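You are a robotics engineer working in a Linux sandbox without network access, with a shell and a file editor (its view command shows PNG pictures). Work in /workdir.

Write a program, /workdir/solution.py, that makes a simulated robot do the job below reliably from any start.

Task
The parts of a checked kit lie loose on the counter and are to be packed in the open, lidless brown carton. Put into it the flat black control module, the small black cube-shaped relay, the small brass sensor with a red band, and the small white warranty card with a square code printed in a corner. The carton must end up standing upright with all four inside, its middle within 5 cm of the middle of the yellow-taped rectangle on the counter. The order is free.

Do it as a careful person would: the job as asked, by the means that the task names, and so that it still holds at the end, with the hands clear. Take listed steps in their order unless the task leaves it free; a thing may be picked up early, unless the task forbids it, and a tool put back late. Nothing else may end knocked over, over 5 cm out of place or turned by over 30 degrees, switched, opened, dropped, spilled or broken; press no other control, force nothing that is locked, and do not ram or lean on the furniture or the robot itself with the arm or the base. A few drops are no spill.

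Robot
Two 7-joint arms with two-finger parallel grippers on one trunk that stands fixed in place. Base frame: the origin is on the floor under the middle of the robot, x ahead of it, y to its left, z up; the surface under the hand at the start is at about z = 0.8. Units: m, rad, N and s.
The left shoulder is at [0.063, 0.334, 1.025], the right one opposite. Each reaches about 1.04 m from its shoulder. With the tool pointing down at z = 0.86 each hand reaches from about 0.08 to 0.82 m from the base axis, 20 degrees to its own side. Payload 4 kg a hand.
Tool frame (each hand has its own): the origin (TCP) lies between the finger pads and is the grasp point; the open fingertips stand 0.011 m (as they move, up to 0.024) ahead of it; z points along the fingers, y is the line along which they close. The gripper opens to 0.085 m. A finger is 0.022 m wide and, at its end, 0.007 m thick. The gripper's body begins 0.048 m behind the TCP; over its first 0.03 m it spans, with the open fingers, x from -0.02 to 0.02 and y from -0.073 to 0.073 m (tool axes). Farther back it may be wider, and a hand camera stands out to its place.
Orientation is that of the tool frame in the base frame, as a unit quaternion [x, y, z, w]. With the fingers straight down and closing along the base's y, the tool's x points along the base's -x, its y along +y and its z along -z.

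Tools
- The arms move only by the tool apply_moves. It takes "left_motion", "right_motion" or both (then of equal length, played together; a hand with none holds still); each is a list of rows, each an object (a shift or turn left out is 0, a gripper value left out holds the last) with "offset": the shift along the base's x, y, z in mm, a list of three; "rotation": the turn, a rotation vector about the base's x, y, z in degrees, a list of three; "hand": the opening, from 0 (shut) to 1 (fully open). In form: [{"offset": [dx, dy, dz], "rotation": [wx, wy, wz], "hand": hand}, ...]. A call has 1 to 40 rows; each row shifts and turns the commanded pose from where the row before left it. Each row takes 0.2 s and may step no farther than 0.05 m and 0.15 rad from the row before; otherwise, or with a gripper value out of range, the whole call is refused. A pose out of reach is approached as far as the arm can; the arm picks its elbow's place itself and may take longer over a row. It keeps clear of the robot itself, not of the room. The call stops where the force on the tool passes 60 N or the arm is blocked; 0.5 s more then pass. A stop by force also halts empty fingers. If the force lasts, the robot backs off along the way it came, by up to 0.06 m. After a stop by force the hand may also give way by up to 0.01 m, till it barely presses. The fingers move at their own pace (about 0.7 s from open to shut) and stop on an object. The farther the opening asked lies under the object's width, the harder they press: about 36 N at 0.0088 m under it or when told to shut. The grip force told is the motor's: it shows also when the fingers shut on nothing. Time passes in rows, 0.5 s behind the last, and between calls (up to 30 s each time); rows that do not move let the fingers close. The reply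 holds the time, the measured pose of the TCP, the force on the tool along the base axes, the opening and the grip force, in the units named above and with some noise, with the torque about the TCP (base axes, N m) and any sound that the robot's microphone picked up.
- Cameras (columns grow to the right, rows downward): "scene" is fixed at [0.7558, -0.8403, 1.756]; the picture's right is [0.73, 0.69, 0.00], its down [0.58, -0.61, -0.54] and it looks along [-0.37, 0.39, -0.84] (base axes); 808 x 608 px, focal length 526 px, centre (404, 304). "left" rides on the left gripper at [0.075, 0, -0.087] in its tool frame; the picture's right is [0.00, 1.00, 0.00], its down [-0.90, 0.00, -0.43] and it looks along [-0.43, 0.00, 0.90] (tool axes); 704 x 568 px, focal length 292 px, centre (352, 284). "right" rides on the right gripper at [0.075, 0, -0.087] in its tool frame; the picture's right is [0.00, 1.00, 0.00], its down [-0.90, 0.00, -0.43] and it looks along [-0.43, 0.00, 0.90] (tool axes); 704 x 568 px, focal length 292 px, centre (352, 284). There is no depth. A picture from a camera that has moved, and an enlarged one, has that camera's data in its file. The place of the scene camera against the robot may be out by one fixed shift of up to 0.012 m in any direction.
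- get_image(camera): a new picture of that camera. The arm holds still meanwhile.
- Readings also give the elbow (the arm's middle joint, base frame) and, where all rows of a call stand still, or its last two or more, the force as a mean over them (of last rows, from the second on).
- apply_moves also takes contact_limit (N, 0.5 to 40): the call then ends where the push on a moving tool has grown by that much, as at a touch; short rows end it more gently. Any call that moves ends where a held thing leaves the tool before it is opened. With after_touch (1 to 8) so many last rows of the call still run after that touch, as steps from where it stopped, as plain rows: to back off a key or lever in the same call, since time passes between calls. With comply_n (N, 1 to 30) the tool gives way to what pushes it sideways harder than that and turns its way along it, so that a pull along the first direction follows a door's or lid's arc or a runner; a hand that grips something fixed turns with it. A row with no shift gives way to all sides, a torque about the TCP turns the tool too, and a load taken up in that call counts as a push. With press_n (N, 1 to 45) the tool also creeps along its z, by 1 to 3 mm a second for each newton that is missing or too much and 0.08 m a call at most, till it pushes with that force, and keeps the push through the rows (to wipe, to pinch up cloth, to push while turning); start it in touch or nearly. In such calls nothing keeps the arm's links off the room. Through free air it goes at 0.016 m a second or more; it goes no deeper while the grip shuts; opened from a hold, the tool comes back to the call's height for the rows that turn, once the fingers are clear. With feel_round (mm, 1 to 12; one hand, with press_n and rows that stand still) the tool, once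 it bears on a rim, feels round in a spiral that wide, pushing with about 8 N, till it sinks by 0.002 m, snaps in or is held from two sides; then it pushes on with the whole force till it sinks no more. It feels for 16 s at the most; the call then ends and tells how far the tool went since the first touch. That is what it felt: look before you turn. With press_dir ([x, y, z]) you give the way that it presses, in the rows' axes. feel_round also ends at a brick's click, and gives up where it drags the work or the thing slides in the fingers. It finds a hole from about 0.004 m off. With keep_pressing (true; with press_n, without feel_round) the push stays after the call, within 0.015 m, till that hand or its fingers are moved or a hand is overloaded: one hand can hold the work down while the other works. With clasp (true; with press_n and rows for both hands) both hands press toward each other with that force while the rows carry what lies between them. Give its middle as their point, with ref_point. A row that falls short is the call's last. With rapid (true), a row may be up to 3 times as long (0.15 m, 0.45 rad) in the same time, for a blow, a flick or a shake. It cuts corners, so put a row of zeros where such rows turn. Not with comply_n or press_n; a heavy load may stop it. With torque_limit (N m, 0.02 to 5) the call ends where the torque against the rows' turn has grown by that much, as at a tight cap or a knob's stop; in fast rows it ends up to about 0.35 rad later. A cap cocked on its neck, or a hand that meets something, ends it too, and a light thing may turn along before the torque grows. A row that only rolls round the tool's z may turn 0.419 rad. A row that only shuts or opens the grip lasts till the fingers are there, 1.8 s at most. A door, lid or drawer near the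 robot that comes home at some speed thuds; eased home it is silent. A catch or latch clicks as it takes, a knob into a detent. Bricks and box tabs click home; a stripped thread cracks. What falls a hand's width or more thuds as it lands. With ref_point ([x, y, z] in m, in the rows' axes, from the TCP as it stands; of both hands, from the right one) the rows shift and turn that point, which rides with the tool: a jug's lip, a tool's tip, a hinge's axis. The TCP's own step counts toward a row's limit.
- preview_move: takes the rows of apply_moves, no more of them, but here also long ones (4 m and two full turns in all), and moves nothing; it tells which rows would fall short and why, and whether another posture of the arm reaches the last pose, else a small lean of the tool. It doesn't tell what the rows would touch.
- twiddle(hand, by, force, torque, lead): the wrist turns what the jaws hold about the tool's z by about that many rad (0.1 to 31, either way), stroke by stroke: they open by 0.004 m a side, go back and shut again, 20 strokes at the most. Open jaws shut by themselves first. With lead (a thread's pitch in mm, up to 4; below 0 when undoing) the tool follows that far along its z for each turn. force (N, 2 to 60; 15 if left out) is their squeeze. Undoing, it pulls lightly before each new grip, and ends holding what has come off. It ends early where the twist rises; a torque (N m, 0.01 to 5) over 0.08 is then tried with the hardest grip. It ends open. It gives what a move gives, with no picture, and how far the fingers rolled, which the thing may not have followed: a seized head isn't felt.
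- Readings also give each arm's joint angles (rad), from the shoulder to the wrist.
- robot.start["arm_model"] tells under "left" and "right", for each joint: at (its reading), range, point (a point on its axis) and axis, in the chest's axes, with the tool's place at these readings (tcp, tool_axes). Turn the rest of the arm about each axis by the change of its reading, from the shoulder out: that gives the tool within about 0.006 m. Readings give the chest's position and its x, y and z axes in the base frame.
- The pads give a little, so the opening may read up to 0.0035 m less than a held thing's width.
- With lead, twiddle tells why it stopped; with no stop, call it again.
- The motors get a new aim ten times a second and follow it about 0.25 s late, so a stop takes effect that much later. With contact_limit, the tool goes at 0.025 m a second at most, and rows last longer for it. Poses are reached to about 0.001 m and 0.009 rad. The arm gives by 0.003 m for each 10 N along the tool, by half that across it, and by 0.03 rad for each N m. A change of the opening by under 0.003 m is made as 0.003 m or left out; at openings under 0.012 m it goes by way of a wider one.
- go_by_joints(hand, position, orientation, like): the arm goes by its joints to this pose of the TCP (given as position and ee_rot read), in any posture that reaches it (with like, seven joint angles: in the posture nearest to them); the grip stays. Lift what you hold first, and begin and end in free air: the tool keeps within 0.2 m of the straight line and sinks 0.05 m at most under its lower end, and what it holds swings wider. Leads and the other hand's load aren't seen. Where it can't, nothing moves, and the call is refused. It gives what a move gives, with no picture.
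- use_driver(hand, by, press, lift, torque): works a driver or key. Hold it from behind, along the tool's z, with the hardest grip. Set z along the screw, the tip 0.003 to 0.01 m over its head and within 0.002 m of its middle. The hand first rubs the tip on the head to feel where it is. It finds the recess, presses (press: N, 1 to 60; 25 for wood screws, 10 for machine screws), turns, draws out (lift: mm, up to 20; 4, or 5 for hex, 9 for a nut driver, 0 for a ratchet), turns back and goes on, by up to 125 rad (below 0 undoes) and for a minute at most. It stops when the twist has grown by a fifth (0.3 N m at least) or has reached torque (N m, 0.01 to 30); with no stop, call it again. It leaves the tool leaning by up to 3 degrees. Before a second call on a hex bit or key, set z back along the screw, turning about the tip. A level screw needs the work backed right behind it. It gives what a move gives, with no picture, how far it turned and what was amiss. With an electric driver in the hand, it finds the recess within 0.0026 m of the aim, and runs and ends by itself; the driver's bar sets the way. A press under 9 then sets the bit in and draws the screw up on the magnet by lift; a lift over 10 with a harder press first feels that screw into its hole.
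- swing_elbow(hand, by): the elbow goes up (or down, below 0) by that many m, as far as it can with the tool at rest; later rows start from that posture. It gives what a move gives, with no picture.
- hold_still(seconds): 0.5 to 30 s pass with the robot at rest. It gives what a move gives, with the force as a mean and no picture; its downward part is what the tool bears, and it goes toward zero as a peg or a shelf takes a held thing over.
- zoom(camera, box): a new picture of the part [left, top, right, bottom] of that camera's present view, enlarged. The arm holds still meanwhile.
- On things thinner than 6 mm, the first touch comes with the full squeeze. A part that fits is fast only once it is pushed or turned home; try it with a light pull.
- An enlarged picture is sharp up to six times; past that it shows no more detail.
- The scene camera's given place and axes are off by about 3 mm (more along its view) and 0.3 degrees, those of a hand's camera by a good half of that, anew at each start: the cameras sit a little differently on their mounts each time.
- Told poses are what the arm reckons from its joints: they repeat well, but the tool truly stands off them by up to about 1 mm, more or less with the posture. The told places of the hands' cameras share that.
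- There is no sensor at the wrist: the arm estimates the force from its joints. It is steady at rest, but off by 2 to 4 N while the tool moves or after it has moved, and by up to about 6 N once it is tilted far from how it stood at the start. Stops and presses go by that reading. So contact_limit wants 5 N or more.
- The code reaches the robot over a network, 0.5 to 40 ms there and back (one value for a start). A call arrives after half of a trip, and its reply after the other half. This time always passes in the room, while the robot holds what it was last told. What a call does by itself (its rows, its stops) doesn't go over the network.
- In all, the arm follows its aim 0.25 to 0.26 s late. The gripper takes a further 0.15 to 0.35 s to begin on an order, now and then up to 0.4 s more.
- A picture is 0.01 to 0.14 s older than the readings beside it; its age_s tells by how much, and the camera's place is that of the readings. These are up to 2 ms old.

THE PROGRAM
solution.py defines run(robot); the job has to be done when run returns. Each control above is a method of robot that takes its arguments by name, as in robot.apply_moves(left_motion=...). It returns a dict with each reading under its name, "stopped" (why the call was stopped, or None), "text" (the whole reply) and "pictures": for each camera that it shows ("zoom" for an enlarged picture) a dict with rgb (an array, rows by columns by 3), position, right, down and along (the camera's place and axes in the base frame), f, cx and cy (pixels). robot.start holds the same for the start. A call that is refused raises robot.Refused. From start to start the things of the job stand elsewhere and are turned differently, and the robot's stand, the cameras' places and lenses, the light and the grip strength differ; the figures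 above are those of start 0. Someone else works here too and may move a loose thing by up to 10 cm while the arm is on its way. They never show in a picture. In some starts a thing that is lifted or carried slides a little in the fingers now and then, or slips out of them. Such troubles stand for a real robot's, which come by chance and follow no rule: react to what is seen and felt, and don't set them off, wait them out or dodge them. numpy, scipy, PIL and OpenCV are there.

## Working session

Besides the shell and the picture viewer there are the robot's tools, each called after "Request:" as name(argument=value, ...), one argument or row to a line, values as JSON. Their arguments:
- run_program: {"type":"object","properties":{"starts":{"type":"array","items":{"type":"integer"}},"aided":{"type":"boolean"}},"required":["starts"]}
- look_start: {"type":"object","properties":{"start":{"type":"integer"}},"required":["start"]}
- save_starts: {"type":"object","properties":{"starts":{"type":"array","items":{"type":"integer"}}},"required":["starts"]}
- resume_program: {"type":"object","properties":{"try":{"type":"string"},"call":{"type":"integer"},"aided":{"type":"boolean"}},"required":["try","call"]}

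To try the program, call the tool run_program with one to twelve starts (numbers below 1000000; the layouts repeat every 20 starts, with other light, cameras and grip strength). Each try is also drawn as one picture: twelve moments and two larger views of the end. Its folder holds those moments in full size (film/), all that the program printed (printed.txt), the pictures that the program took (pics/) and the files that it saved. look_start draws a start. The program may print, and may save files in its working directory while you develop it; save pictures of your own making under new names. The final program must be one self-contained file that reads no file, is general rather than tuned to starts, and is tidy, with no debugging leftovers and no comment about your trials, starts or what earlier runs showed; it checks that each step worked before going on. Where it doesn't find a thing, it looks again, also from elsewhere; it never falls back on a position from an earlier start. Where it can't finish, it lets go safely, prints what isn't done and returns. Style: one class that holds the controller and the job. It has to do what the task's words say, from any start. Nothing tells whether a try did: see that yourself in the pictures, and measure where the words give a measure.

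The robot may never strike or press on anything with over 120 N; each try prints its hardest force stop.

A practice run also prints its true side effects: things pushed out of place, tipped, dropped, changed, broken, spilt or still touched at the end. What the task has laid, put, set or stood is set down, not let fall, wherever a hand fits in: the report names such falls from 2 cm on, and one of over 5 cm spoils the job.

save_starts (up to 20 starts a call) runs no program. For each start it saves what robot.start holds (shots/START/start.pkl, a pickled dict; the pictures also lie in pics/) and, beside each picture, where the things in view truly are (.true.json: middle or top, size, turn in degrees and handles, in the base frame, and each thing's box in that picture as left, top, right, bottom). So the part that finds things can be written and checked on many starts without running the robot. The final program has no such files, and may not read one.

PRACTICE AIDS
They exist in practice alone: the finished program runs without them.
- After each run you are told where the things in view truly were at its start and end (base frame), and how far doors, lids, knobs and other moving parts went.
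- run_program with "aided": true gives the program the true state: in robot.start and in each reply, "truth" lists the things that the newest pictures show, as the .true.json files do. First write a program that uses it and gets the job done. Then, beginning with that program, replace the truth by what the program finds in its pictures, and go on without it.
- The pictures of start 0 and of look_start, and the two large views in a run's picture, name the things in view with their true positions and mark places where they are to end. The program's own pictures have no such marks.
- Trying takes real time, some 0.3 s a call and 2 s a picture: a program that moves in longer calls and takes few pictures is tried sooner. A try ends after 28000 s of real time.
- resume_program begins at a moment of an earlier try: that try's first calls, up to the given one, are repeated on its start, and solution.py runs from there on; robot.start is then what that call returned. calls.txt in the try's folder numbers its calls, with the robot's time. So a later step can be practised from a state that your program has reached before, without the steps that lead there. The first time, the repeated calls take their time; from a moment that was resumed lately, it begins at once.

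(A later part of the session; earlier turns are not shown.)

View /tmp/m1.png

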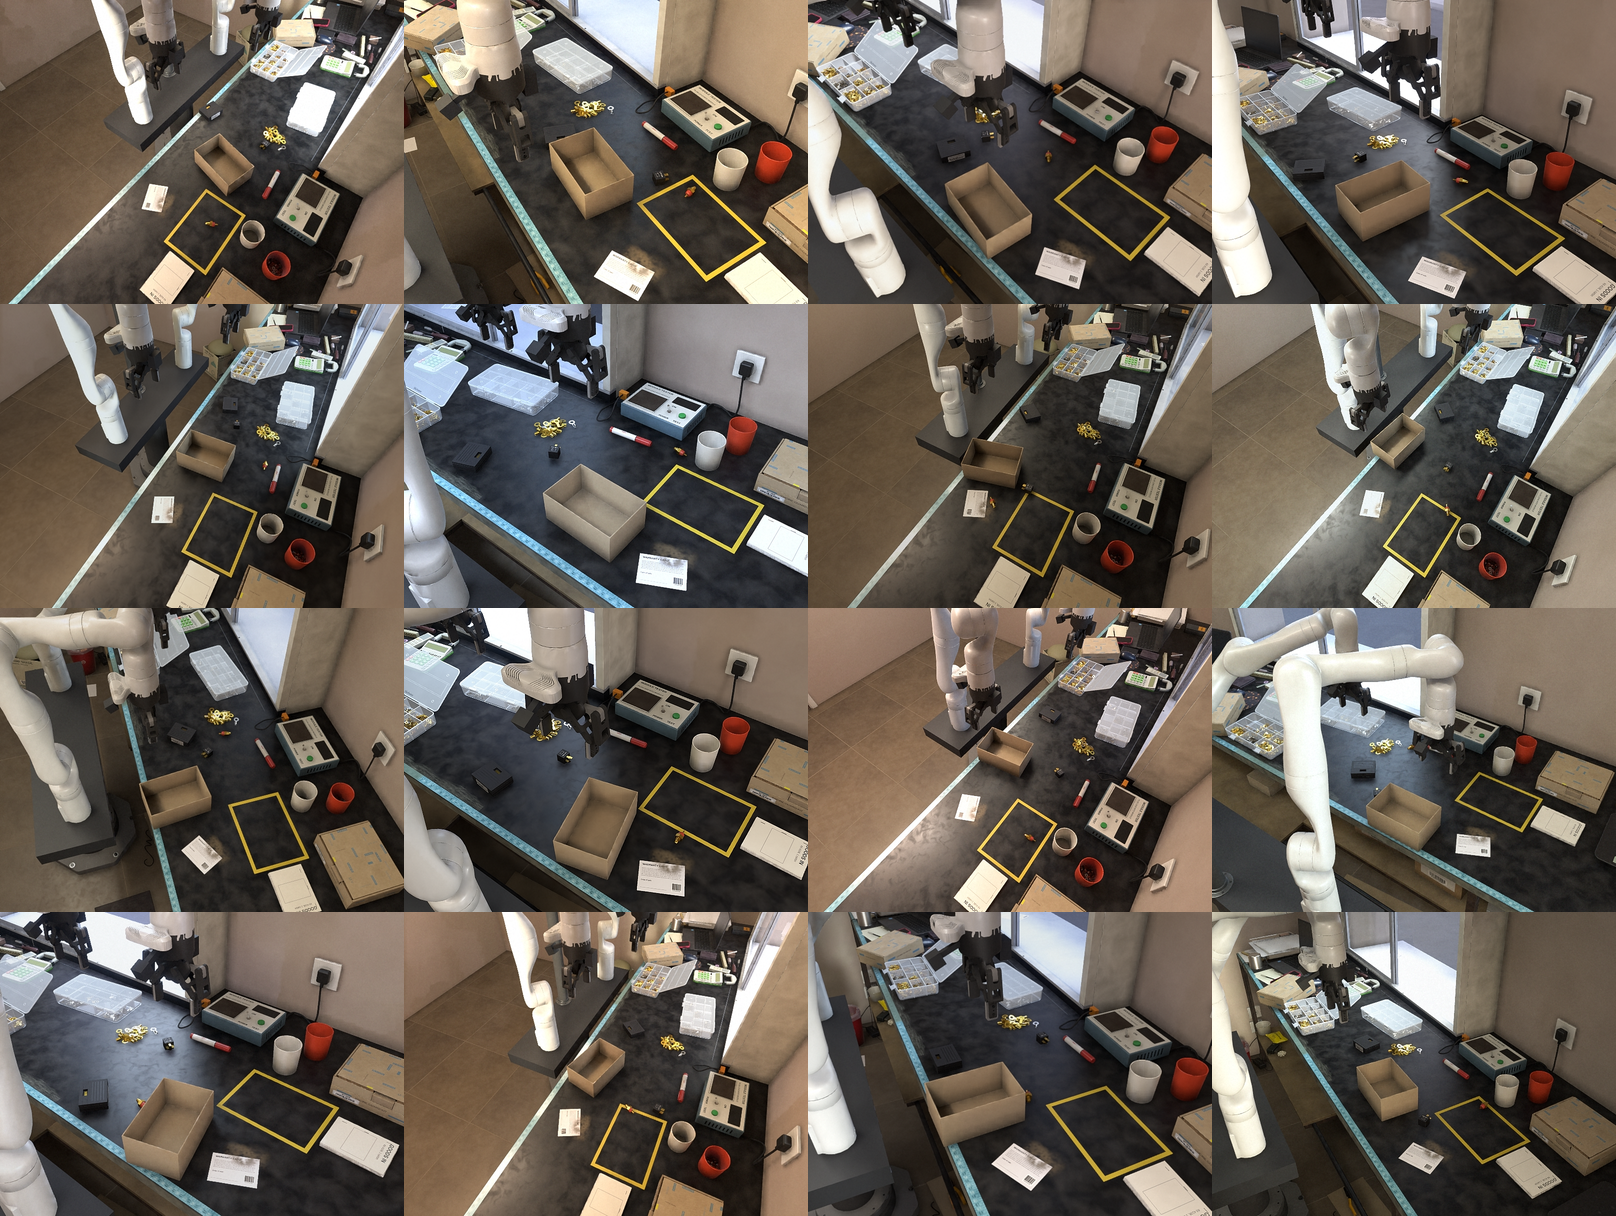

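View /tmp/m2.png

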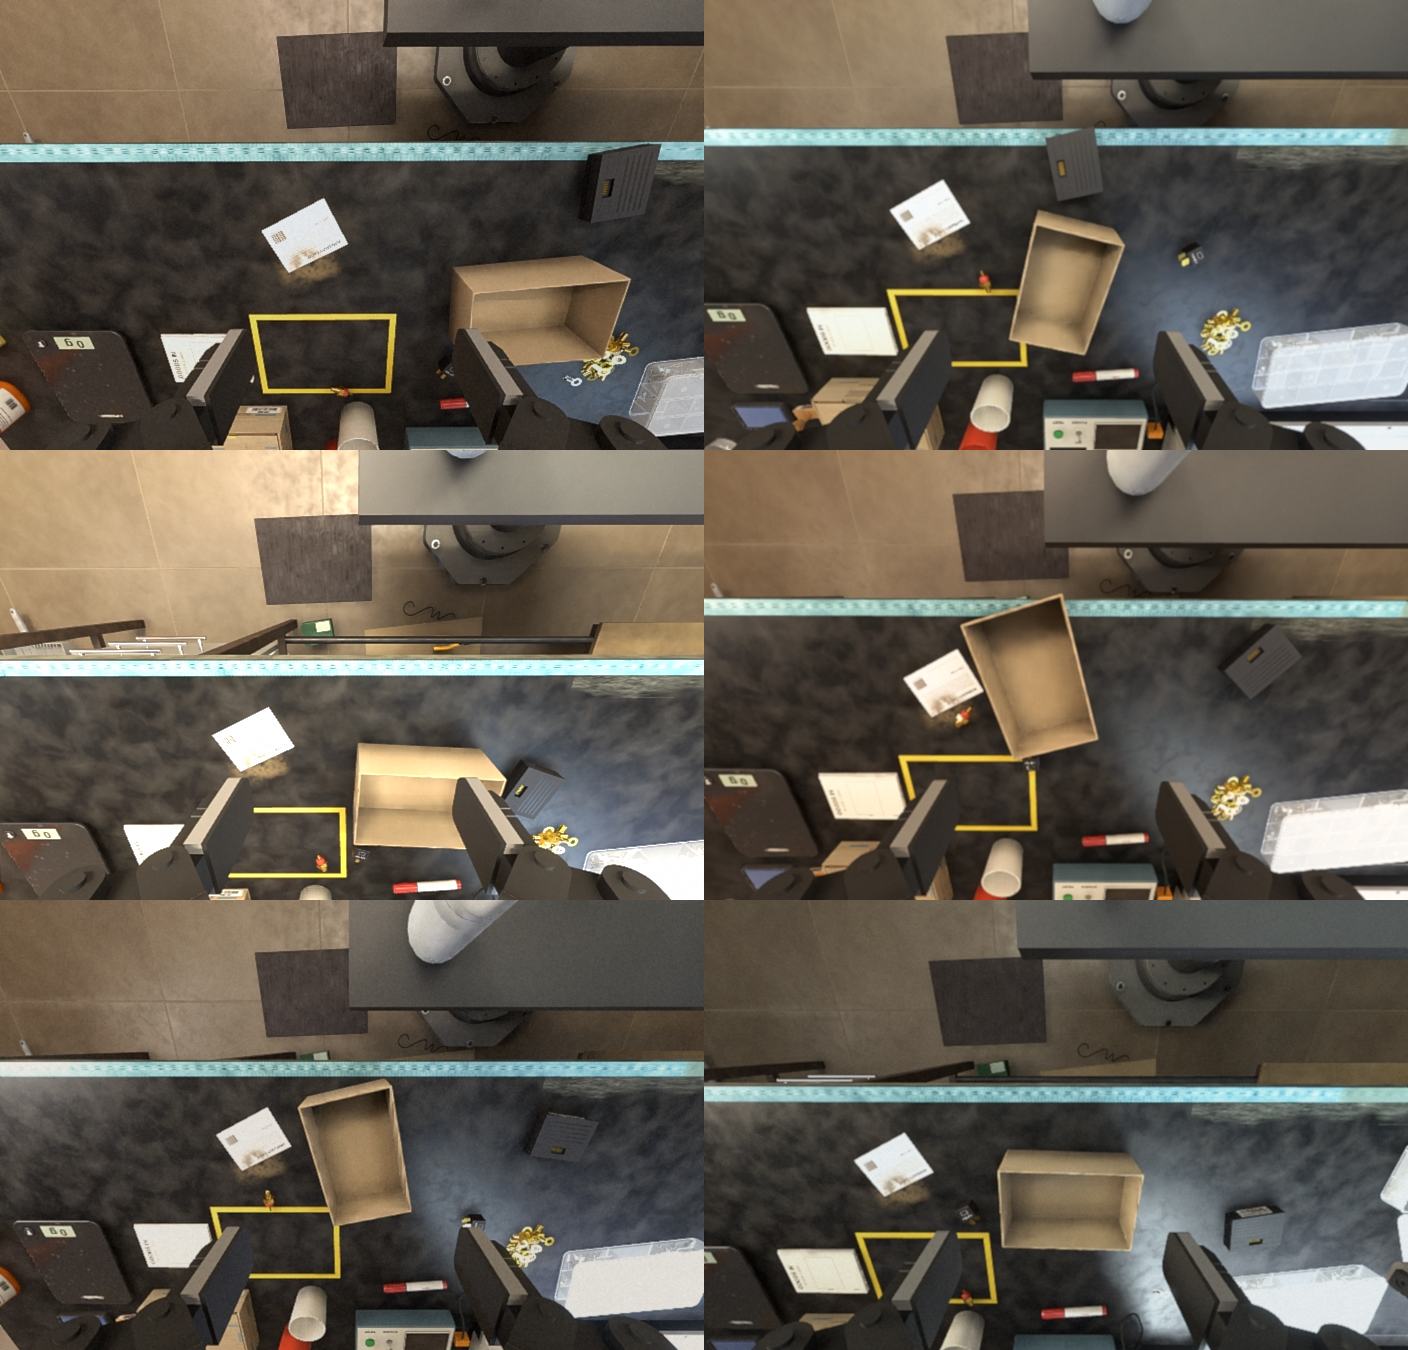

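```bash
mkdir -p /workdir/dev; cd /workdir; cat > dev/base.py <<'EOF'
import numpy as np, time, pickle
from scipy.spatial.transform import Rotation as Rot, Slerp
DOWN=np.diag([-1.,1.,-1.])
def rz(a): return Rot.from_rotvec([0,0,a]).as_matrix()
def rv(v): return Rot.from_rotvec(v).as_matrix()
class B:
    def __init__(s,robot):
        s.r=robot; s.last=robot.start
    def pose(s,h='right'):
        return np.array(s.last[h+'_position']),Rot.from_quat(s.last[h+'_ee_rot']).as_matrix()
    def show(s,tag,h='right'):
        l=s.last
        print(tag,'t',l['time_s'],'stop',l['stopped'],l[h+'_position'],l[h+'_ee_rot'],'F',l[h+'_contact_force'],'gap',l[h+'_finger_gap'],'gf',l[h+'_gripper_force'],'q',np.round(l[h+'_joint angles'],2).tolist(),'pics',list(l.get('pictures',{})))
    def rows(s,p,R,h='right',step=0.04,turn=0.14,hand=None,frm=None):
        p0,R0=frm or s.pose(h)
        d=np.array(p)-p0; w=Rot.from_matrix(R@R0.T).as_rotvec()
        n=int(max(1,np.ceil(np.linalg.norm(d)/step),np.ceil(np.linalg.norm(w)/turn)))
        row={'offset':(d/n*1000).tolist(),'rotation':np.degrees(w/n).tolist()}
        if hand is not None: row['hand']=hand
        return [dict(row) for _ in range(n)]
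    def play(s,rows,h='right',**kw):
        for i in range(0,len(rows),40):
            s.last=s.r.apply_moves(**{h+'_motion':rows[i:i+40]},**kw)
            if s.last['stopped']: break
        return s.last
    def move(s,p,R,h='right',step=0.04,turn=0.14,hand=None,**kw):
        return s.play(s.rows(p,R,h,step,turn,hand),h,**kw)
    def pic(s,c='right'):
        o=s.r.get_image(camera=c); return o['pictures'][c]
    def thing(s,name,rep=None):
        for t in (rep or s.r.start)['truth']:
            if name in t['name']: return t
EOF
cat dev/base.py > solution.py; cat >> solution.py <<'EOF'
def run(robot):
    b=B(robot)
    print(type(robot.start['truth']), str(robot.start['truth'])[:300])
    b.move([0.40,0.30,1.15],DOWN,'left'); b.show('park','left'); print(b.last['text']); print(b.last.keys())
    o=robot.get_image(camera='right'); print(o['text']); print(o.keys())
    R=rz(np.pi/2)@DOWN
    print(robot.preview_move(right_motion=b.rows([0.45,-0.1,1.1],DOWN))['text'])
    o=robot.preview_move(right_motion=b.rows([0.76,-0.6,0.81],DOWN)); print(o)
    for p,a in [([0.40,-0.55,1.10],90),([0.55,-0.50,1.10],90),([0.55,-0.25,1.10],90),([0.40,-0.25,1.10],90),([0.45,-0.0,1.10],90),([0.45,-0.1,1.1],180),([0.45,-0.35,1.1],180),([0.45,-0.6,1.1],180)]:
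        b.move(p,rz(np.radians(a))@DOWN); b.show('v'); b.pic()
    b.move([0.35,-0.25,1.10],rz(np.radians(90))@DOWN); b.show('v')
    b.move([0.45,0.15,1.22],rv([-np.pi/2,0,0])@rz(np.pi/2)@DOWN,'left'); b.show('l','left')
    b.pic('left'); b.pic('scene')
    o=robot.zoom(camera='right',box=[200,50,500,300]); print(o['text'],{k:(v if k!='rgb' else v.shape) for k,v in o['pictures']['zoom'].items()})
EOF
```

```text
(no output)
```

Request:
run_program(
  starts=[0],
  aided=true,
)

```text
start 0: the program ran to its end; ended at 32 s after 25 calls; force stops 0; side effects: none; picture: runs/002_start0/film.png
truly, at the start (base frame, m): control module M 4108 middle [0.313, -0.124, 0.813], turned -33.0 degrees; open carton middle [0.385, -0.428, 0.844], turned -178.0 degrees; relay middle [0.326, -0.305, 0.813], turned -95.0 degrees; temperature sensor middle [0.508, -0.586, 0.809], turned 94.0 degrees; warranty card middle [0.37, -0.63, 0.8], its own corners [[0.313, -0.6, 0.8], [0.36, -0.694, 0.8], [0.427, -0.66, 0.8], [0.38, -0.566, 0.8]], 100% lying open; packing area top [0.595, -0.61, 0.8], turned -90.0 degrees; right catch middle [0.598, 0.042, 0.844], turned to 0.0 degrees (shut 0.0, open 110.0); cable lug middle [0.575, -0.067, 0.812], turned 69.0 degrees; cable lug middle [0.56, -0.096, 0.811], turned -95.0 degrees; cable lug middle [0.561, -0.09, 0.808], turned -27.0 degrees; cable lug middle [0.586, -0.083, 0.807], turned -44.0 degrees; cable lug middle [0.601, -0.089, 0.815], turned 156.0 degrees; cable lug middle [0.572, -0.122, 0.815], turned 172.0 degrees; cable lug middle [0.566, -0.098, 0.804], turned -139.0 degrees; cable lug middle [0.615, -0.077, 0.806], turned -7.0 degrees; cable lug middle [0.568, -0.111, 0.807], turned 96.0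 degrees
truly, at the end (base frame, m): control module M 4108 middle [0.313, -0.124, 0.813], turned -33.0 degrees; open carton middle [0.385, -0.428, 0.844], turned -178.0 degrees; relay middle [0.326, -0.305, 0.813], turned -95.0 degrees; temperature sensor middle [0.508, -0.586, 0.809], turned 94.0 degrees; warranty card middle [0.37, -0.63, 0.8], its own corners [[0.313, -0.6, 0.8], [0.36, -0.694, 0.8], [0.427, -0.66, 0.8], [0.38, -0.566, 0.8]], 100% lying open; packing area top [0.595, -0.61, 0.8], turned -90.0 degrees; organiser lid middle [0.502, 0.337, 0.884], turned to 147.0 degrees (shut 0.0, open 140.0); cable lug middle [0.572, -0.122, 0.815], turned 172.0 degrees; cable lug middle [0.568, -0.111, 0.807], turned 96.0 degrees; cable lug middle [0.56, -0.096, 0.811], turned -95.0 degrees; cable lug middle [0.561, -0.09, 0.808], turned -27.0 degrees; cable lug middle [0.579, -0.114, 0.807], turned 95.0 degrees; left catch middle [0.577, 0.191, 0.844], turned to 0.0 degrees (shut 0.0, open 110.0); cable lug middle [0.589, -0.121, 0.811], turned 127.0 degrees; cable lug middle [0.566, -0.098, 0.804], turned -139.0 degrees; cable lug middle [0.575, -0.067, 0.812], turned 69.0 degrees
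truly, parts that move: right catch turns from 0 (shut) to 110 (open) degrees: 0 at the start, 0 to 110 on the way, 110 at the end; organiser lid turns from 0 (shut) to 140 (open) degrees: 147 at the start, 147 to 147 on the way, 147 at the end; right catch turns from 0 (shut) to 110 (open) degrees: 110 at the start, 110 to 110 on the way, 110 at the end; left catch turns from 0 (shut) to 110 (open) degrees: 0 at the start, 0 to 0 on the way, 0 at the end; box lid turns from 0 (shut) to 125 (open) degrees: -0 at the start, -0 to -0 on the way, -0 at the end; organiser lid turns from 0 (shut) to 140 (open) degrees: -0 at the start, -0 to -0 on the way, -0 at the end; right catch turns from 0 (shut) to 110 (open) degrees: 0 at the start, 0 to 0 on the way, 0 at the end; organiser lid turns from 0 (shut) to 140 (open) degrees: 147 at the start, 147 to 147 on the way, 147 at the end
0.127, 0.845], 'handles': [[0.578, 0.15, 0.845]], 'moves': 'turns', 'axis': [-0.14, 0.99, 0.0], 'pivot': [0.738, 0.137, 0.843], 'now': -0.0, 'shut_open': [0.0, 140.0]}, {'name': 'right catch', 'centre': [0.598, 0.042, 0.844], 'handles': [[0.594, 0.041, 0.848]], 'moves': 'turns', 'axis': [0.14, -0.99, 0.0], 'pivot': [0.598, 0.042, 0.834], 'now': 0.0, 'shut_open': [0.0, 110.0]}, {'name': 'cardboard box', 'centre': [0.338, 0.605, 0.839], 'size': [0.215, 0.172, 0.063], 'yaw': -149.0, 'tilt': 4, 'foot_top_z': [0.8, 0.879]}], 'pictures': {}}
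v t 6.3 stop None [0.4002, -0.5505, 1.0994] [-0.707, 0.707, 0.001, 0.0] F [-0.5, -1.3, -0.2] gap 0.0851 gf 0.0 q [-0.26, 0.23, 0.42, 1.44, -0.09, 1.5, -0.89] pics []
v t 8.5 stop None [0.5496, -0.5006, 1.1006] [-0.706, 0.708, 0.001, 0.0] F [-0.4, 0.7, -0.1] gap 0.0851 gf 0.0 q [-0.15, 0.52, 0.37, 1.01, -0.18, 1.64, -1.11] pics []
v t 11.2 stop None [0.5503, -0.2499, 1.1002] [0.709, -0.705, 0.0, 0.001] F [0.1, -0.8, -0.4] gap 0.0851 gf 0.0 q [0.33, 0.45, 0.3, 1.11, -0.13, 1.6, -1.63] pics []
v t 13.3 stop None [0.4008, -0.2492, 1.1] [-0.706, 0.708, -0.001, -0.001] F [-1.3, 0.6, -0.3] gap 0.0851 gf 0.0 q [0.47, 0.09, 0.27, 1.6, -0.02, 1.46, -1.78] pics []
v t 16.1 stop None [0.4501, -0.0003, 1.1] [0.708, -0.706, 0.001, -0.002] F [-0.4, -1.0, -0.4] gap 0.0851 gf 0.0 q [0.77, 0.48, 0.13, 1.05, -0.06, 1.6, -2.22] pics []
v t 19.8 stop None [0.4495, -0.0995, 1.0999] [1.0, -0.002, -0.003, -0.001] F [-0.1, -0.2, 0.0] gap 0.0851 gf 0.1 q [0.43, 0.35, -0.15, 1.27, 0.04, 1.54, -0.58] pics []
v t 21.8 stop None [0.4501, -0.3511, 1.1002] [1.0, -0.003, 0.002, 0.0] F [0.3, -0.1, 0.4] gap 0.0851 gf 0.0 q [-0.04, 0.18, 0.03, 1.48, -0.0, 1.48, 0.06] pics []
v t 24.5 stop None [0.4508, -0.5986, 1.1006] [1.0, 0.002, 0.002, 0.0] F [-1.7, -1.0, -1.1] gap 0.0851 gf 0.1 q [-0.48, 0.39, 0.2, 1.2, -0.08, 1.56, 0.67] pics []
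v t 28.4 stop None [0.3494, -0.2492, 1.1001] [0.71, -0.705, -0.003, -0.003] F [0.9, -0.9, -1.2] gap 0.0851 gf 0.0 q [0.18, -0.03, -0.07, 1.71, -0.01, 1.46, -1.82] pics []
l t 32.0 stop None [0.4505, 0.1498, 1.2198] [0.499, -0.5, 0.5, 0.501] F [1.7, 0.5, -3.8] gap 0.0851 gf 0.0 q [-0.4, 0.41, -0.11, 1.83, -1.35, 1.78, 2.25] pics []
2.27 times; it has an f, cx and cy of its own {'position': array([ 0.349 , -0.3254,  1.1878]), 'right': array([-1.    , -0.0068,  0.0015]), 'down': array([-0.0054,  0.8986,  0.4387]), 'along': array([-0.0044,  0.4387, -0.8986]), 'f': 662.3, 'cx': 356.5, 'cy': 531.6, 'age_s': 0.082, 'rgb': (568, 704, 3)}
```

```bash
cd /workdir; ls runs/002_start0 runs/002_start0/pics; cut -c1-900 runs/002_start0/printed.txt | head -70; cat runs/002_start0/calls.txt | head -30
```

```text
runs/002_start0:
calls.txt
film
film.png
pics
printed.txt
solution.py

runs/002_start0/pics:
000_left.json
000_left.png
000_right.json
000_right.png
000_scene.json
000_scene.png
002_right.json
002_right.png
007_right.json
007_right.png
009_right.json
009_right.png
011_right.json
011_right.png
014_right.json
014_right.png
016_right.json
016_right.png
019_right.json
019_right.png
021_right.json
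021_right.png
023_right.json
023_right.png
027_left.json
027_left.png
028_scene.json
028_scene.png
029_zoom.json
029_zoom.png
<class 'list'> [{'name': 'control module M 4108', 'centre': [0.313, -0.124, 0.813], 'size': [0.088, 0.07, 0.026], 'yaw': -33.0, 'tilt': 0, 'foot_top_z': [0.8, 0.826]}, {'name': 'open carton', 'centre': [0.385, -0.428, 0.844], 'size': [0.2, 0.13, 0.088], 'yaw': -178.0, 'tilt': 0, 'foot_top_z': [0.8, 0.888]}, {'name
park t 3.3 stop None [0.4006, 0.2998, 1.1496] [0.0, 1.0, -0.001, 0.001] F [-0.4, -0.7, -0.3] gap 0.0851 gf 0.0 q [0.04, 0.07, -0.05, 1.46, 0.0, 1.61, 3.05] pics []
time_s: 3.3
left_position: [0.4006, 0.2998, 1.1496]
left_ee_rot: [0.0, 1.0, -0.001, 0.001]
left_contact_force: [-0.4, -0.7, -0.3]
left_torque: [-0.07, -0.02, -0.2]
left_finger_gap: 0.0851
left_gripper_force: 0.0
left_joint angles: [0.042, 0.066, -0.047, 1.459, 0.002, 1.614, 3.054]
left_elbow: [0.0878, 0.334, 1.4449]
right_position: [0.3837, -0.4948, 1.1084]
right_ee_rot: [0.001, 1.0, 0.0, -0.002]
right_contact_force: [0.2, -0.2, 0.2]
right_torque: [-0.11, -0.01, 0.09]
right_finger_gap: 0.0851
right_gripper_force: 0.0
right_joint angles: [0.01, 0.12, 0.564, 1.545, -0.065, 1.497, -2.59]
right_elbow: [0.1141, -0.3359, 1.4421]
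left joints allow a turn about the tool's z of: [0.0, -6.109]
chest position: [-0.0, 0.0, 1.0248]
chest axes: [[1.0, 0.0, 0.0], [0.0, 1.0, 0.0], [0.0, 0.0, 1.0]]
dict_keys(['stopped', 'text', 'time_s', 'left_position', 'left_ee_rot', 'left_contact_force', 'left_torque', 'left_finger_gap', 'left_gripper_force', 'left_joint angles', 'left_elbow', 'right_position', 'right_ee_rot', 'right_contact_force', 'right_torque', 'right_finger_gap', 'right_gripper_force', 'right_joint angles', 'right_elbow', "left joints allow a turn about the tool's z of", 'chest position', 'chest axes', 'truth', 'pictures'])
taken
dict_keys(['stopped', 'text', 'taken', 'truth', 'pictures'])
every row is in reach
{'stopped': None, 'text': 'right hand would fall short: row 13 (row 13: joint 4 at its end (1 is at the shoulder); short by 0.026 m and 0.0 rad; no clear posture reaches the last pose from here; it does with the tool turned by [0.0, -0.262, 0.0] rad about the base axes)', 'right hand would fall short': 'row 13 (row 13: joint 4 at its end (1 is at the shoulder); short by 0.026 m and 0.0 rad; no clear posture reaches the last pose from here; it does with the tool turned by [0.0, -0.262, 0.0] rad about the base axes)', 'truth': [{'name': 'control module M 4108', 'centre': [0.313, -0.124, 0.813], 'size': [0.088, 0.07, 0.026], 'yaw': -33.0, 'tilt': 0, 'foot_top_z': [0.8, 0.826]}, {'name': 'open carton', 'centre': [0.385, -0.428, 0.844], 'size': [0.2, 0.13, 0.088], 'yaw': -178.0, 'tilt': 0, 'foot_top_z': [0.8, 0.888]}, {'name': 'relay', 'centre': [0.326, -0.305, 0.813], 'size': [0.028, 0.037, 
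v t 6.3 stop None [0.4002, -0.5505, 1.0994] [-0.707, 0.707, 0.001, 0.0] F [-0.5, -1.3, -0.2] gap 0.0851 gf 0.0 q [-0.26, 0.23, 0.42, 1.44, -0.09, 1.5, -0.89] pics []
v t 8.5 stop None [0.5496, -0.5006, 1.1006] [-0.706, 0.708, 0.001, 0.0] F [-0.4, 0.7, -0.1] gap 0.0851 gf 0.0 q [-0.15, 0.52, 0.37, 1.01, -0.18, 1.64, -1.11] pics []
v t 11.2 stop None [0.5503, -0.2499, 1.1002] [0.709, -0.705, 0.0, 0.001] F [0.1, -0.8, -0.4] gap 0.0851 gf 0.0 q [0.33, 0.45, 0.3, 1.11, -0.13, 1.6, -1.63] pics []
v t 13.3 stop None [0.4008, -0.2492, 1.1] [-0.706, 0.708, -0.001, -0.001] F [-1.3, 0.6, -0.3] gap 0.0851 gf 0.0 q [0.47, 0.09, 0.27, 1.6, -0.02, 1.46, -1.78] pics []
v t 16.1 stop None [0.4501, -0.0003, 1.1] [0.708, -0.706, 0.001, -0.002] F [-0.4, -1.0, -0.4] gap 0.0851 gf 0.0 q [0.77, 0.48, 0.13, 1.05, -0.06, 1.6, -2.22] pics []
v t 19.8 stop None [0.4495, -0.0995, 1.0999] [1.0, -0.002, -0.003, -0.001] F [-0.1, -0.2, 0.0] gap 0.0851 gf 0.1 q [0.43, 0.35, -0.15, 1.27, 0.04, 1.54, -0.58] pics []
v t 21.8 stop None [0.4501, -0.3511, 1.1002] [1.0, -0.003, 0.002, 0.0] F [0.3, -0.1, 0.4] gap 0.0851 gf 0.0 q [-0.04, 0.18, 0.03, 1.48, -0.0, 1.48, 0.06] pics []
v t 24.5 stop None [0.4508, -0.5986, 1.1006] [1.0, 0.002, 0.002, 0.0] F [-1.7, -1.0, -1.1] gap 0.0851 gf 0.1 q [-0.48, 0.39, 0.2, 1.2, -0.08, 1.56, 0.67] pics []
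v t 28.4 stop None [0.3494, -0.2492, 1.1001] [0.71, -0.705, -0.003, -0.003] F [0.9, -0.9, -1.2] gap 0.0851 gf 0.0 q [0.18, -0.03, -0.07, 1.71, -0.01, 1.46, -1.82] pics []
l t 32.0 stop None [0.4505, 0.1498, 1.2198] [0.499, -0.5, 0.5, 0.501] F [1.7, 0.5, -3.8] gap 0.0851 gf 0.0 q [-0.4, 0.41, -0.11, 1.83, -1.35, 1.78, 2.25] pics []
2.27 times; it has an f, cx and cy of its own {'position': array([ 0.349 , -0.3254,  1.1878]), 'right': array([-1.    , -0.0068,  0.0015]), 'down': array([-0.0054,  0.8986,  0.4387]), 'along': array([-0.0044,  0.4387, -0.8986]), 'f': 662.3, 'cx': 356.5, 'cy': 531.6, 'age_s': 0.082, 'rgb': (568, 704, 3)}
1 3.3 s apply_moves
2 3.3 s get_image
3 3.4 s preview_move
4 3.4 s preview_move
5 6.3 s apply_moves
6 6.4 s get_image
7 8.5 s apply_moves
8 8.5 s get_image
9 11.2 s apply_moves
10 11.2 s get_image
11 13.3 s apply_moves
12 13.4 s get_image
13 16.1 s apply_moves
14 16.1 s get_image
15 19.8 s apply_moves
16 19.8 s get_image
17 21.8 s apply_moves
18 21.8 s get_image
19 24.5 s apply_moves
20 24.6 s get_image
21 28.4 s apply_moves
22 32.0 s apply_moves
23 32.0 s get_image
24 32.1 s get_image
25 32.1 s zoom
```

```bash
cd /workdir; python3 -c "
from PIL import Image
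W=Image.new('RGB',(704*2,568*2))
for i,s in enumerate(['007_right','014_right','021_right','027_left']):
    W.paste(Image.open(f'runs/002_start0/pics/{s}.png'),((i%2)*704,(i//2)*568))
W.save('/tmp/m2.png')
"
```

```text
(no output)
```

View /tmp/m2.png

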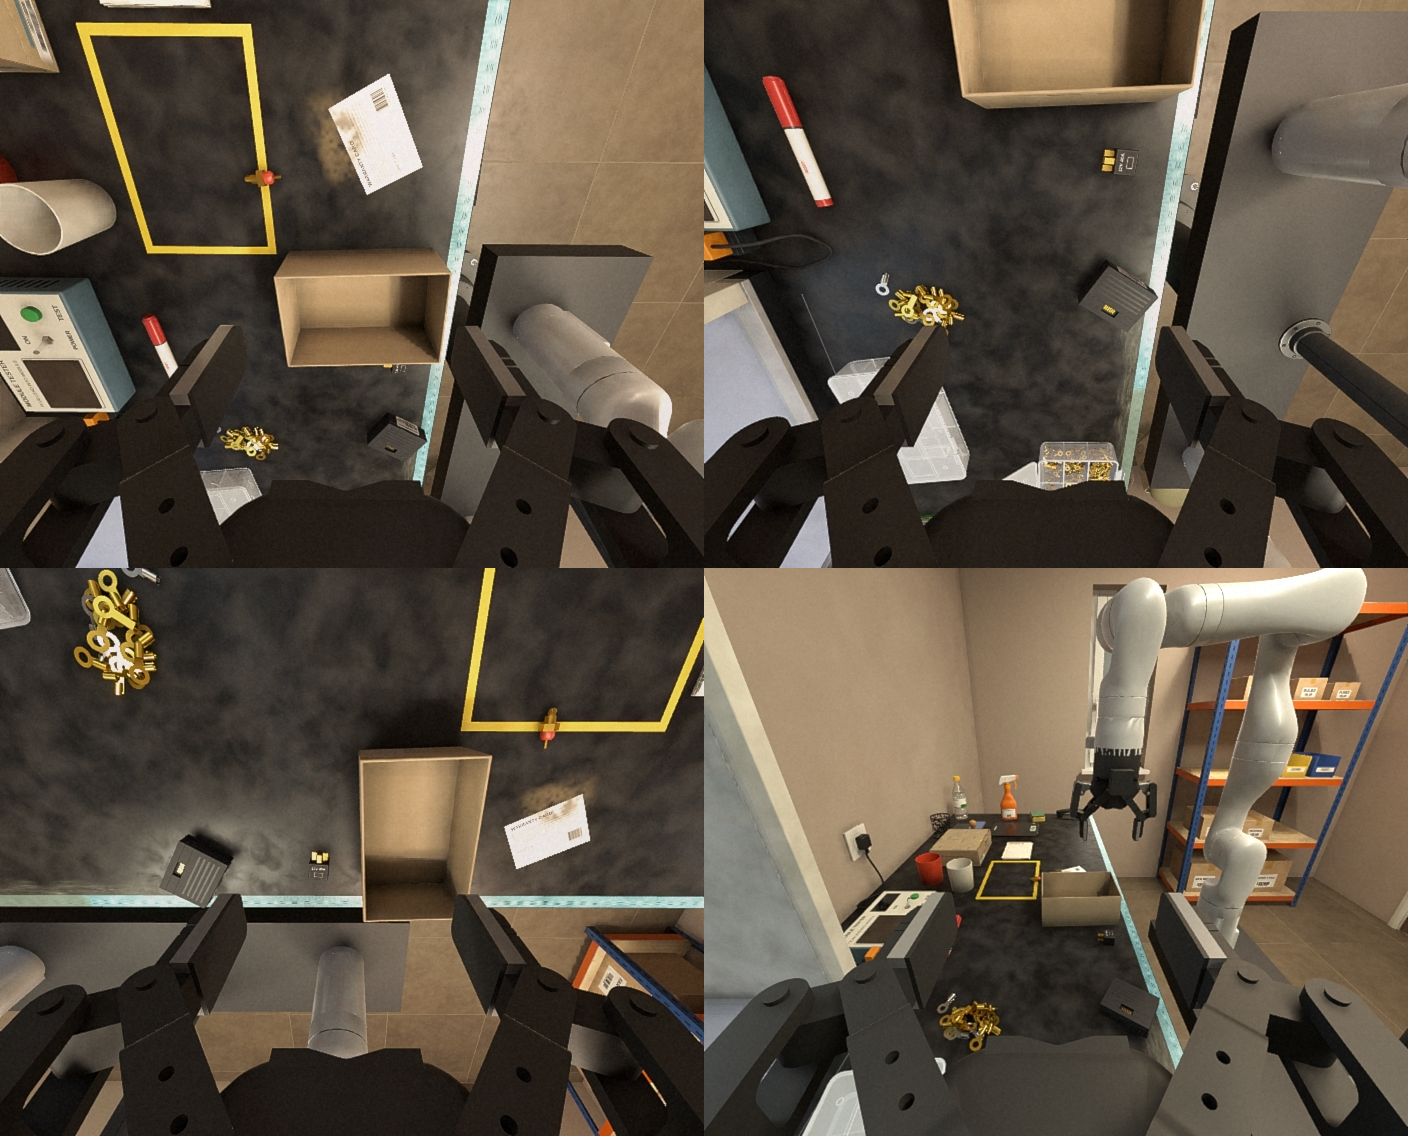

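```bash
cd /workdir; cat >> dev/base.py <<'EOF'
class Kin:
    def __init__(s,start,h='right'):
        m=start['arm_model'][h]; C=np.array(start['chest axes']).T; c=np.array(start['chest position'])
        s.at=np.array(m['at']); s.lim=np.array(m['range'])
        s.P=np.array(m['point'])@C.T+c; s.A=np.array(m['axis'])@C.T; s.A/=np.linalg.norm(s.A,axis=1)[:,None]
        s.tcp=C@np.array(m['tcp'])+c; s.R=Rot.from_matrix(C@np.array(m['tool_axes']).T).as_matrix()
    def fk(s,q):
        R=np.eye(3);t=np.zeros(3);P=[];A=[]
        for i in range(7):
            P.append(R@s.P[i]+t);A.append(R@s.A[i])
            Ri=rv(s.A[i]*(q[i]-s.at[i])); t=t+R@(s.P[i]-Ri@s.P[i]); R=R@Ri
        return R@s.tcp+t,R@s.R,np.array(P),np.array(A)
    def ik(s,p,R,q0,n=100):
        q=np.array(q0,float)
        for _ in range(n):
            t,Rt,P,A=s.fk(q)
            e=np.r_[p-t,0.3*Rot.from_matrix(R@Rt.T).as_rotvec()]
            if np.linalg.norm(e)<1e-4: return q,True
            J=np.r_[np.cross(A,t-P).T,0.3*A.T]
            dq=J.T@np.linalg.solve(J@J.T+1e-4*np.eye(6),e)
            q=np.clip(q+dq*min(1,0.3/np.abs(dq).max()),s.lim[:,0]+.03,s.lim[:,1]-.03)
        return q,False
EOF
cat > dev/t1.py <<'EOF'
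exec(open('dev/base.py').read())
st=pickle.load(open('shots/0/start.pkl','rb')); k=Kin(st)
print(k.fk([0,0,0,0,0,0,0])[:3])
np.set_printoptions(precision=2,suppress=True,linewidth=200)
for az in [0,30,60]:
  for side in [1,-1]:
    z=np.array([np.cos(np.radians(az)),np.sin(np.radians(az)),0]); y=np.array([0,0,side]); x=np.cross(y,z)
    R1=np.c_[x,y,z]
    R0=rz(np.pi)@DOWN
    q,ok=k.ik(np.array([0.25,-0.63,0.95]),R0,[-0.48, 0.39, 0.2, 1.2, -0.08, 1.56, 0.67])
    sl=Slerp([0,1],Rot.from_matrix([R0,R1]))
    print('az',az,'cam side',x,q)
    for u in np.linspace(0,1,21):
        q,ok=k.ik(np.array([0.25,-0.63,0.95])*(1-u)+u*np.array([0.2,-0.63,0.8]),sl(u).as_matrix(),q)
        if round(u*20)%5==0: print('  ',ok,q,k.fk(q)[2][3],k.fk(q)[2][5])
EOF
python3 dev/t1.py
```

```text
(array([ 0.05984438, -0.32863295,  2.06942796]), array([[-9.99999963e-01, -2.46449888e-04,  1.15617657e-04],
       [ 2.46447064e-04, -9.99999969e-01, -2.44388785e-05],
       [ 1.15623677e-04, -2.44103840e-05,  9.99999993e-01]]), array([[ 0.059934  , -0.330012  ,  0.8964    ],
       [ 0.05997919, -0.33541274,  1.0248    ],
       [ 0.05992791, -0.34176741,  1.2351438 ],
       [ 0.05990643, -0.33538585,  1.44550484],
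       [ 0.05990703, -0.32902453,  1.65397255],
       [ 0.05988185, -0.32883522,  1.75992642],
       [ 0.05990174, -0.32864377,  1.92732706]]))
az 0 cam side [0. 1. 0.] [-0.77  0.23  0.3   1.95 -0.08  0.98  1.1 ]
   True [-0.77  0.23  0.3   1.95 -0.08  0.98  1.1 ] [ 0.13 -0.4   1.43] [ 0.25 -0.63  1.26]
   True [-1.1   0.1   0.17  2.38 -0.73  0.4   2.22] [ 0.08 -0.37  1.44] [ 0.13 -0.55  1.19]
   False [-1.    0.73  1.17  2.5  -1.55  1.51  3.02] [ 0.21 -0.58  1.33] [ 0.   -0.58  1.09]
   True [-2.85  1.54 -1.06  2.41  0.27  0.11  3.02] [-0.34 -0.44  1.04] [-0.07 -0.55  0.94]
   False [-3.01  2.17 -1.34  1.96  0.72  0.99  3.02] [-0.29 -0.37  0.79] [-0.12 -0.63  0.81]
az 0 cam side [ 0. -1.  0.] [-0.77  0.23  0.3   1.95 -0.08  0.98  1.1 ]
   True [-0.77  0.23  0.3   1.95 -0.08  0.98  1.1 ] [ 0.13 -0.4   1.43] [ 0.25 -0.63  1.26]
   True [-1.14  0.39  0.31  1.97 -0.55  1.09  1.47] [ 0.12 -0.48  1.41] [ 0.13 -0.71  1.19]
   True [-1.48  0.66  0.28  2.   -0.85  1.28  1.71] [ 0.08 -0.59  1.35] [ 0.02 -0.73  1.08]
   True [-1.74  1.01  0.23  2.01 -1.02  1.46  1.82] [-0.01 -0.68  1.25] [-0.07 -0.71  0.94]
   True [-1.95  1.38  0.17  1.99 -1.13  1.62  1.84] [-0.1  -0.71  1.1 ] [-0.11 -0.63  0.8 ]
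az 30 cam side [-0.5   0.87  0.  ] [-0.77  0.23  0.3   1.95 -0.08  0.98  1.1 ]
   True [-0.77  0.23  0.3   1.95 -0.08  0.98  1.1 ] [ 0.13 -0.4   1.43] [ 0.25 -0.63  1.26]
   True [-1.23  0.16  0.18  2.32 -0.83  0.6   2.49] [ 0.08 -0.4   1.44] [ 0.11 -0.59  1.19]
   True [-2.55  0.9  -1.05  2.36 -0.49  0.29  3.02] [-0.22 -0.51  1.29] [-0.01 -0.61  1.07]
   True [-2.68  1.56 -1.16  2.03  0.22  0.74  3.02] [-0.32 -0.51  1.04] [-0.08 -0.68  0.93]
   False [-2.53  2.17 -1.67  1.55  0.66  1.56  3.02] [-0.24 -0.52  0.79] [-0.08 -0.79  0.82]
az 30 cam side [ 0.5  -0.87  0.  ] [-0.77  0.23  0.3   1.95 -0.08  0.98  1.1 ]
   True [-0.77  0.23  0.3   1.95 -0.08  0.98  1.1 ] [ 0.13 -0.4   1.43] [ 0.25 -0.63  1.26]
   True [-1.1   0.44  0.3   1.87 -0.45  1.18  1.43] [ 0.14 -0.49  1.4 ] [ 0.17 -0.73  1.2 ]
   True [-1.37  0.73  0.27  1.79 -0.66  1.42  1.57] [ 0.11 -0.61  1.34] [ 0.07 -0.8   1.09]
   True [-1.57  1.05  0.22  1.69 -0.78  1.63  1.6 ] [ 0.05 -0.7   1.23] [-0.01 -0.82  0.95]
   True [-1.73  1.37  0.17  1.58 -0.87  1.82  1.54] [-0.01 -0.74  1.11] [-0.07 -0.78  0.8 ]
az 60 cam side [-0.87  0.5   0.  ] [-0.77  0.23  0.3   1.95 -0.08  0.98  1.1 ]
   True [-0.77  0.23  0.3   1.95 -0.08  0.98  1.1 ] [ 0.13 -0.4   1.43] [ 0.25 -0.63  1.26]
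   True [-1.32  0.25  0.18  2.23 -0.8   0.79  2.6 ] [ 0.08 -0.43  1.43] [ 0.09 -0.63  1.18]
   True [-2.34  0.9  -0.83  2.09 -0.4   0.76  3.02] [-0.17 -0.56  1.29] [-0.02 -0.7   1.05]
   True [-2.4   1.6  -1.19  1.66  0.21  1.26  3.02] [-0.26 -0.61  1.02] [-0.03 -0.8   0.91]
   False [-2.06  2.17 -1.95  1.17  0.7   2.01  3.02] [-0.12 -0.63  0.79] [ 0.04 -0.9   0.82]
az 60 cam side [ 0.87 -0.5   0.  ] [-0.77  0.23  0.3   1.95 -0.08  0.98  1.1 ]
   True [-0.77  0.23  0.3   1.95 -0.08  0.98  1.1 ] [ 0.13 -0.4   1.43] [ 0.25 -0.63  1.26]
   True [-1.04  0.49  0.29  1.79 -0.36  1.25  1.4 ] [ 0.15 -0.5   1.4 ] [ 0.2  -0.74  1.2 ]
   True [-1.25  0.79  0.25  1.61 -0.49  1.54  1.5 ] [ 0.15 -0.62  1.32] [ 0.15 -0.84  1.09]
   True [-1.4   1.12  0.2   1.41 -0.56  1.81  1.5 ] [ 0.12 -0.7   1.21] [ 0.09 -0.89  0.95]
   True [-1.59  1.45  0.02  1.19 -0.56  2.01  1.33] [ 0.05 -0.75  1.08] [ 0.05 -0.9   0.8 ]
```

```bash
cd /workdir; cat dev/base.py > solution.py; cat >> solution.py <<'EOF'
def card(b,rep):
    for t in rep['truth']:
        if 'card' in t['name'] and 'warr' in t['name']:
            print('  card',{k:v for k,v in t.items() if k not in('box','name','corners')}); return t
def zoom_at(b,p,half=60,cam='scene'):
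    c=b.r.start['pictures'][cam]; d=np.array(p)-c['position']; z=d@c['along']
    u=c['cx']+c['f']*(d@c['right'])/z; v=c['cy']+c['f']*(d@c['down'])/z
    h=half
    return b.r.zoom(camera=cam,box=[int(max(0,u-h*1.33)),int(max(0,v-h)),int(min(808,u+h*1.33)),int(min(608,v+h))])
def run(robot):
    b=B(robot)
    b.move([0.40,0.30,1.15],rz(-0.5)@DOWN,'left')
    b.move([0.35,-0.35,1.10],rz(np.radians(90))@DOWN)
    b.move([0.35,0.15,1.12],rv([-np.radians(100),0,0])@rz(np.pi/2)@DOWN,'left'); b.show('l','left')
    for hand in [1,0.5,0]:
        b.play([{'hand':hand}]); b.show('h'); robot.zoom(camera='left',box=[282,60,422,300])
    b.play([{'hand':1}])
    b.move([0.35,-0.35,1.10],rz(np.radians(180))@DOWN); b.show('h');robot.zoom(camera='left',box=[252,60,452,300])
    b.move([0.40,0.30,1.15],rz(-0.5)@DOWN,'left')
    t=card(b,robot.start); c=np.array(t['centre']); edge=b.thing('packing')['top'][0]-0.355
    a=np.radians(26.6); u=np.array([np.cos(a),np.sin(a),0])
    R=rz(np.pi+a)@DOWN
    p=c+0.015*u
    b.move(p+[0,0,0.12],R,hand=0.6); b.show('above'); b.pic()
    b.move(p+[0,0,0.035],R); b.show('near')
    b.move(p+[0,0,0.005],R,step=0.004,contact_limit=5); b.show('touch'); print(b.last['text'])
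    b.play([{}]*3,press_n=8); b.show('press'); card(b,zoom_at(b,c))
    p0,R0=b.pose()
    goal=np.array([edge+0.006+0.015,c[1]-0.01,p0[2]])
    b.move(goal,rz(np.pi)@DOWN,step=0.008,turn=0.04,press_n=8); b.show('slid'); card(b,zoom_at(b,goal))
    b.move(goal+[0,0,0.1],rz(np.pi)@DOWN); b.show('up'); card(b,robot.get_image(camera='right'))
    H=np.c_[[0,-1,0],[0,0,-1],[1,0,0]].astype(float)
    b.move([edge-0.09,goal[1],0.90],H,hand=0.4); b.show('level')
    b.move([edge-0.09,goal[1],0.801],H); b.show('level'); b.pic()
    b.move([edge-0.030,goal[1],0.801],H,step=0.005,contact_limit=8); b.show('in'); card(b,robot.get_image(camera='right'))
    b.play([{'hand':0}]); b.show('shut'); card(b,zoom_at(b,goal))
    b.move([edge-0.030,goal[1],0.83],H,step=0.01); b.show('lift');card(b,robot.get_image(camera='right'))
    b.move([edge+0.1,goal[1],0.95],H,step=0.02); b.show('lift');card(b,robot.get_image(camera='right'))
EOF
```

```text
(no output)
```

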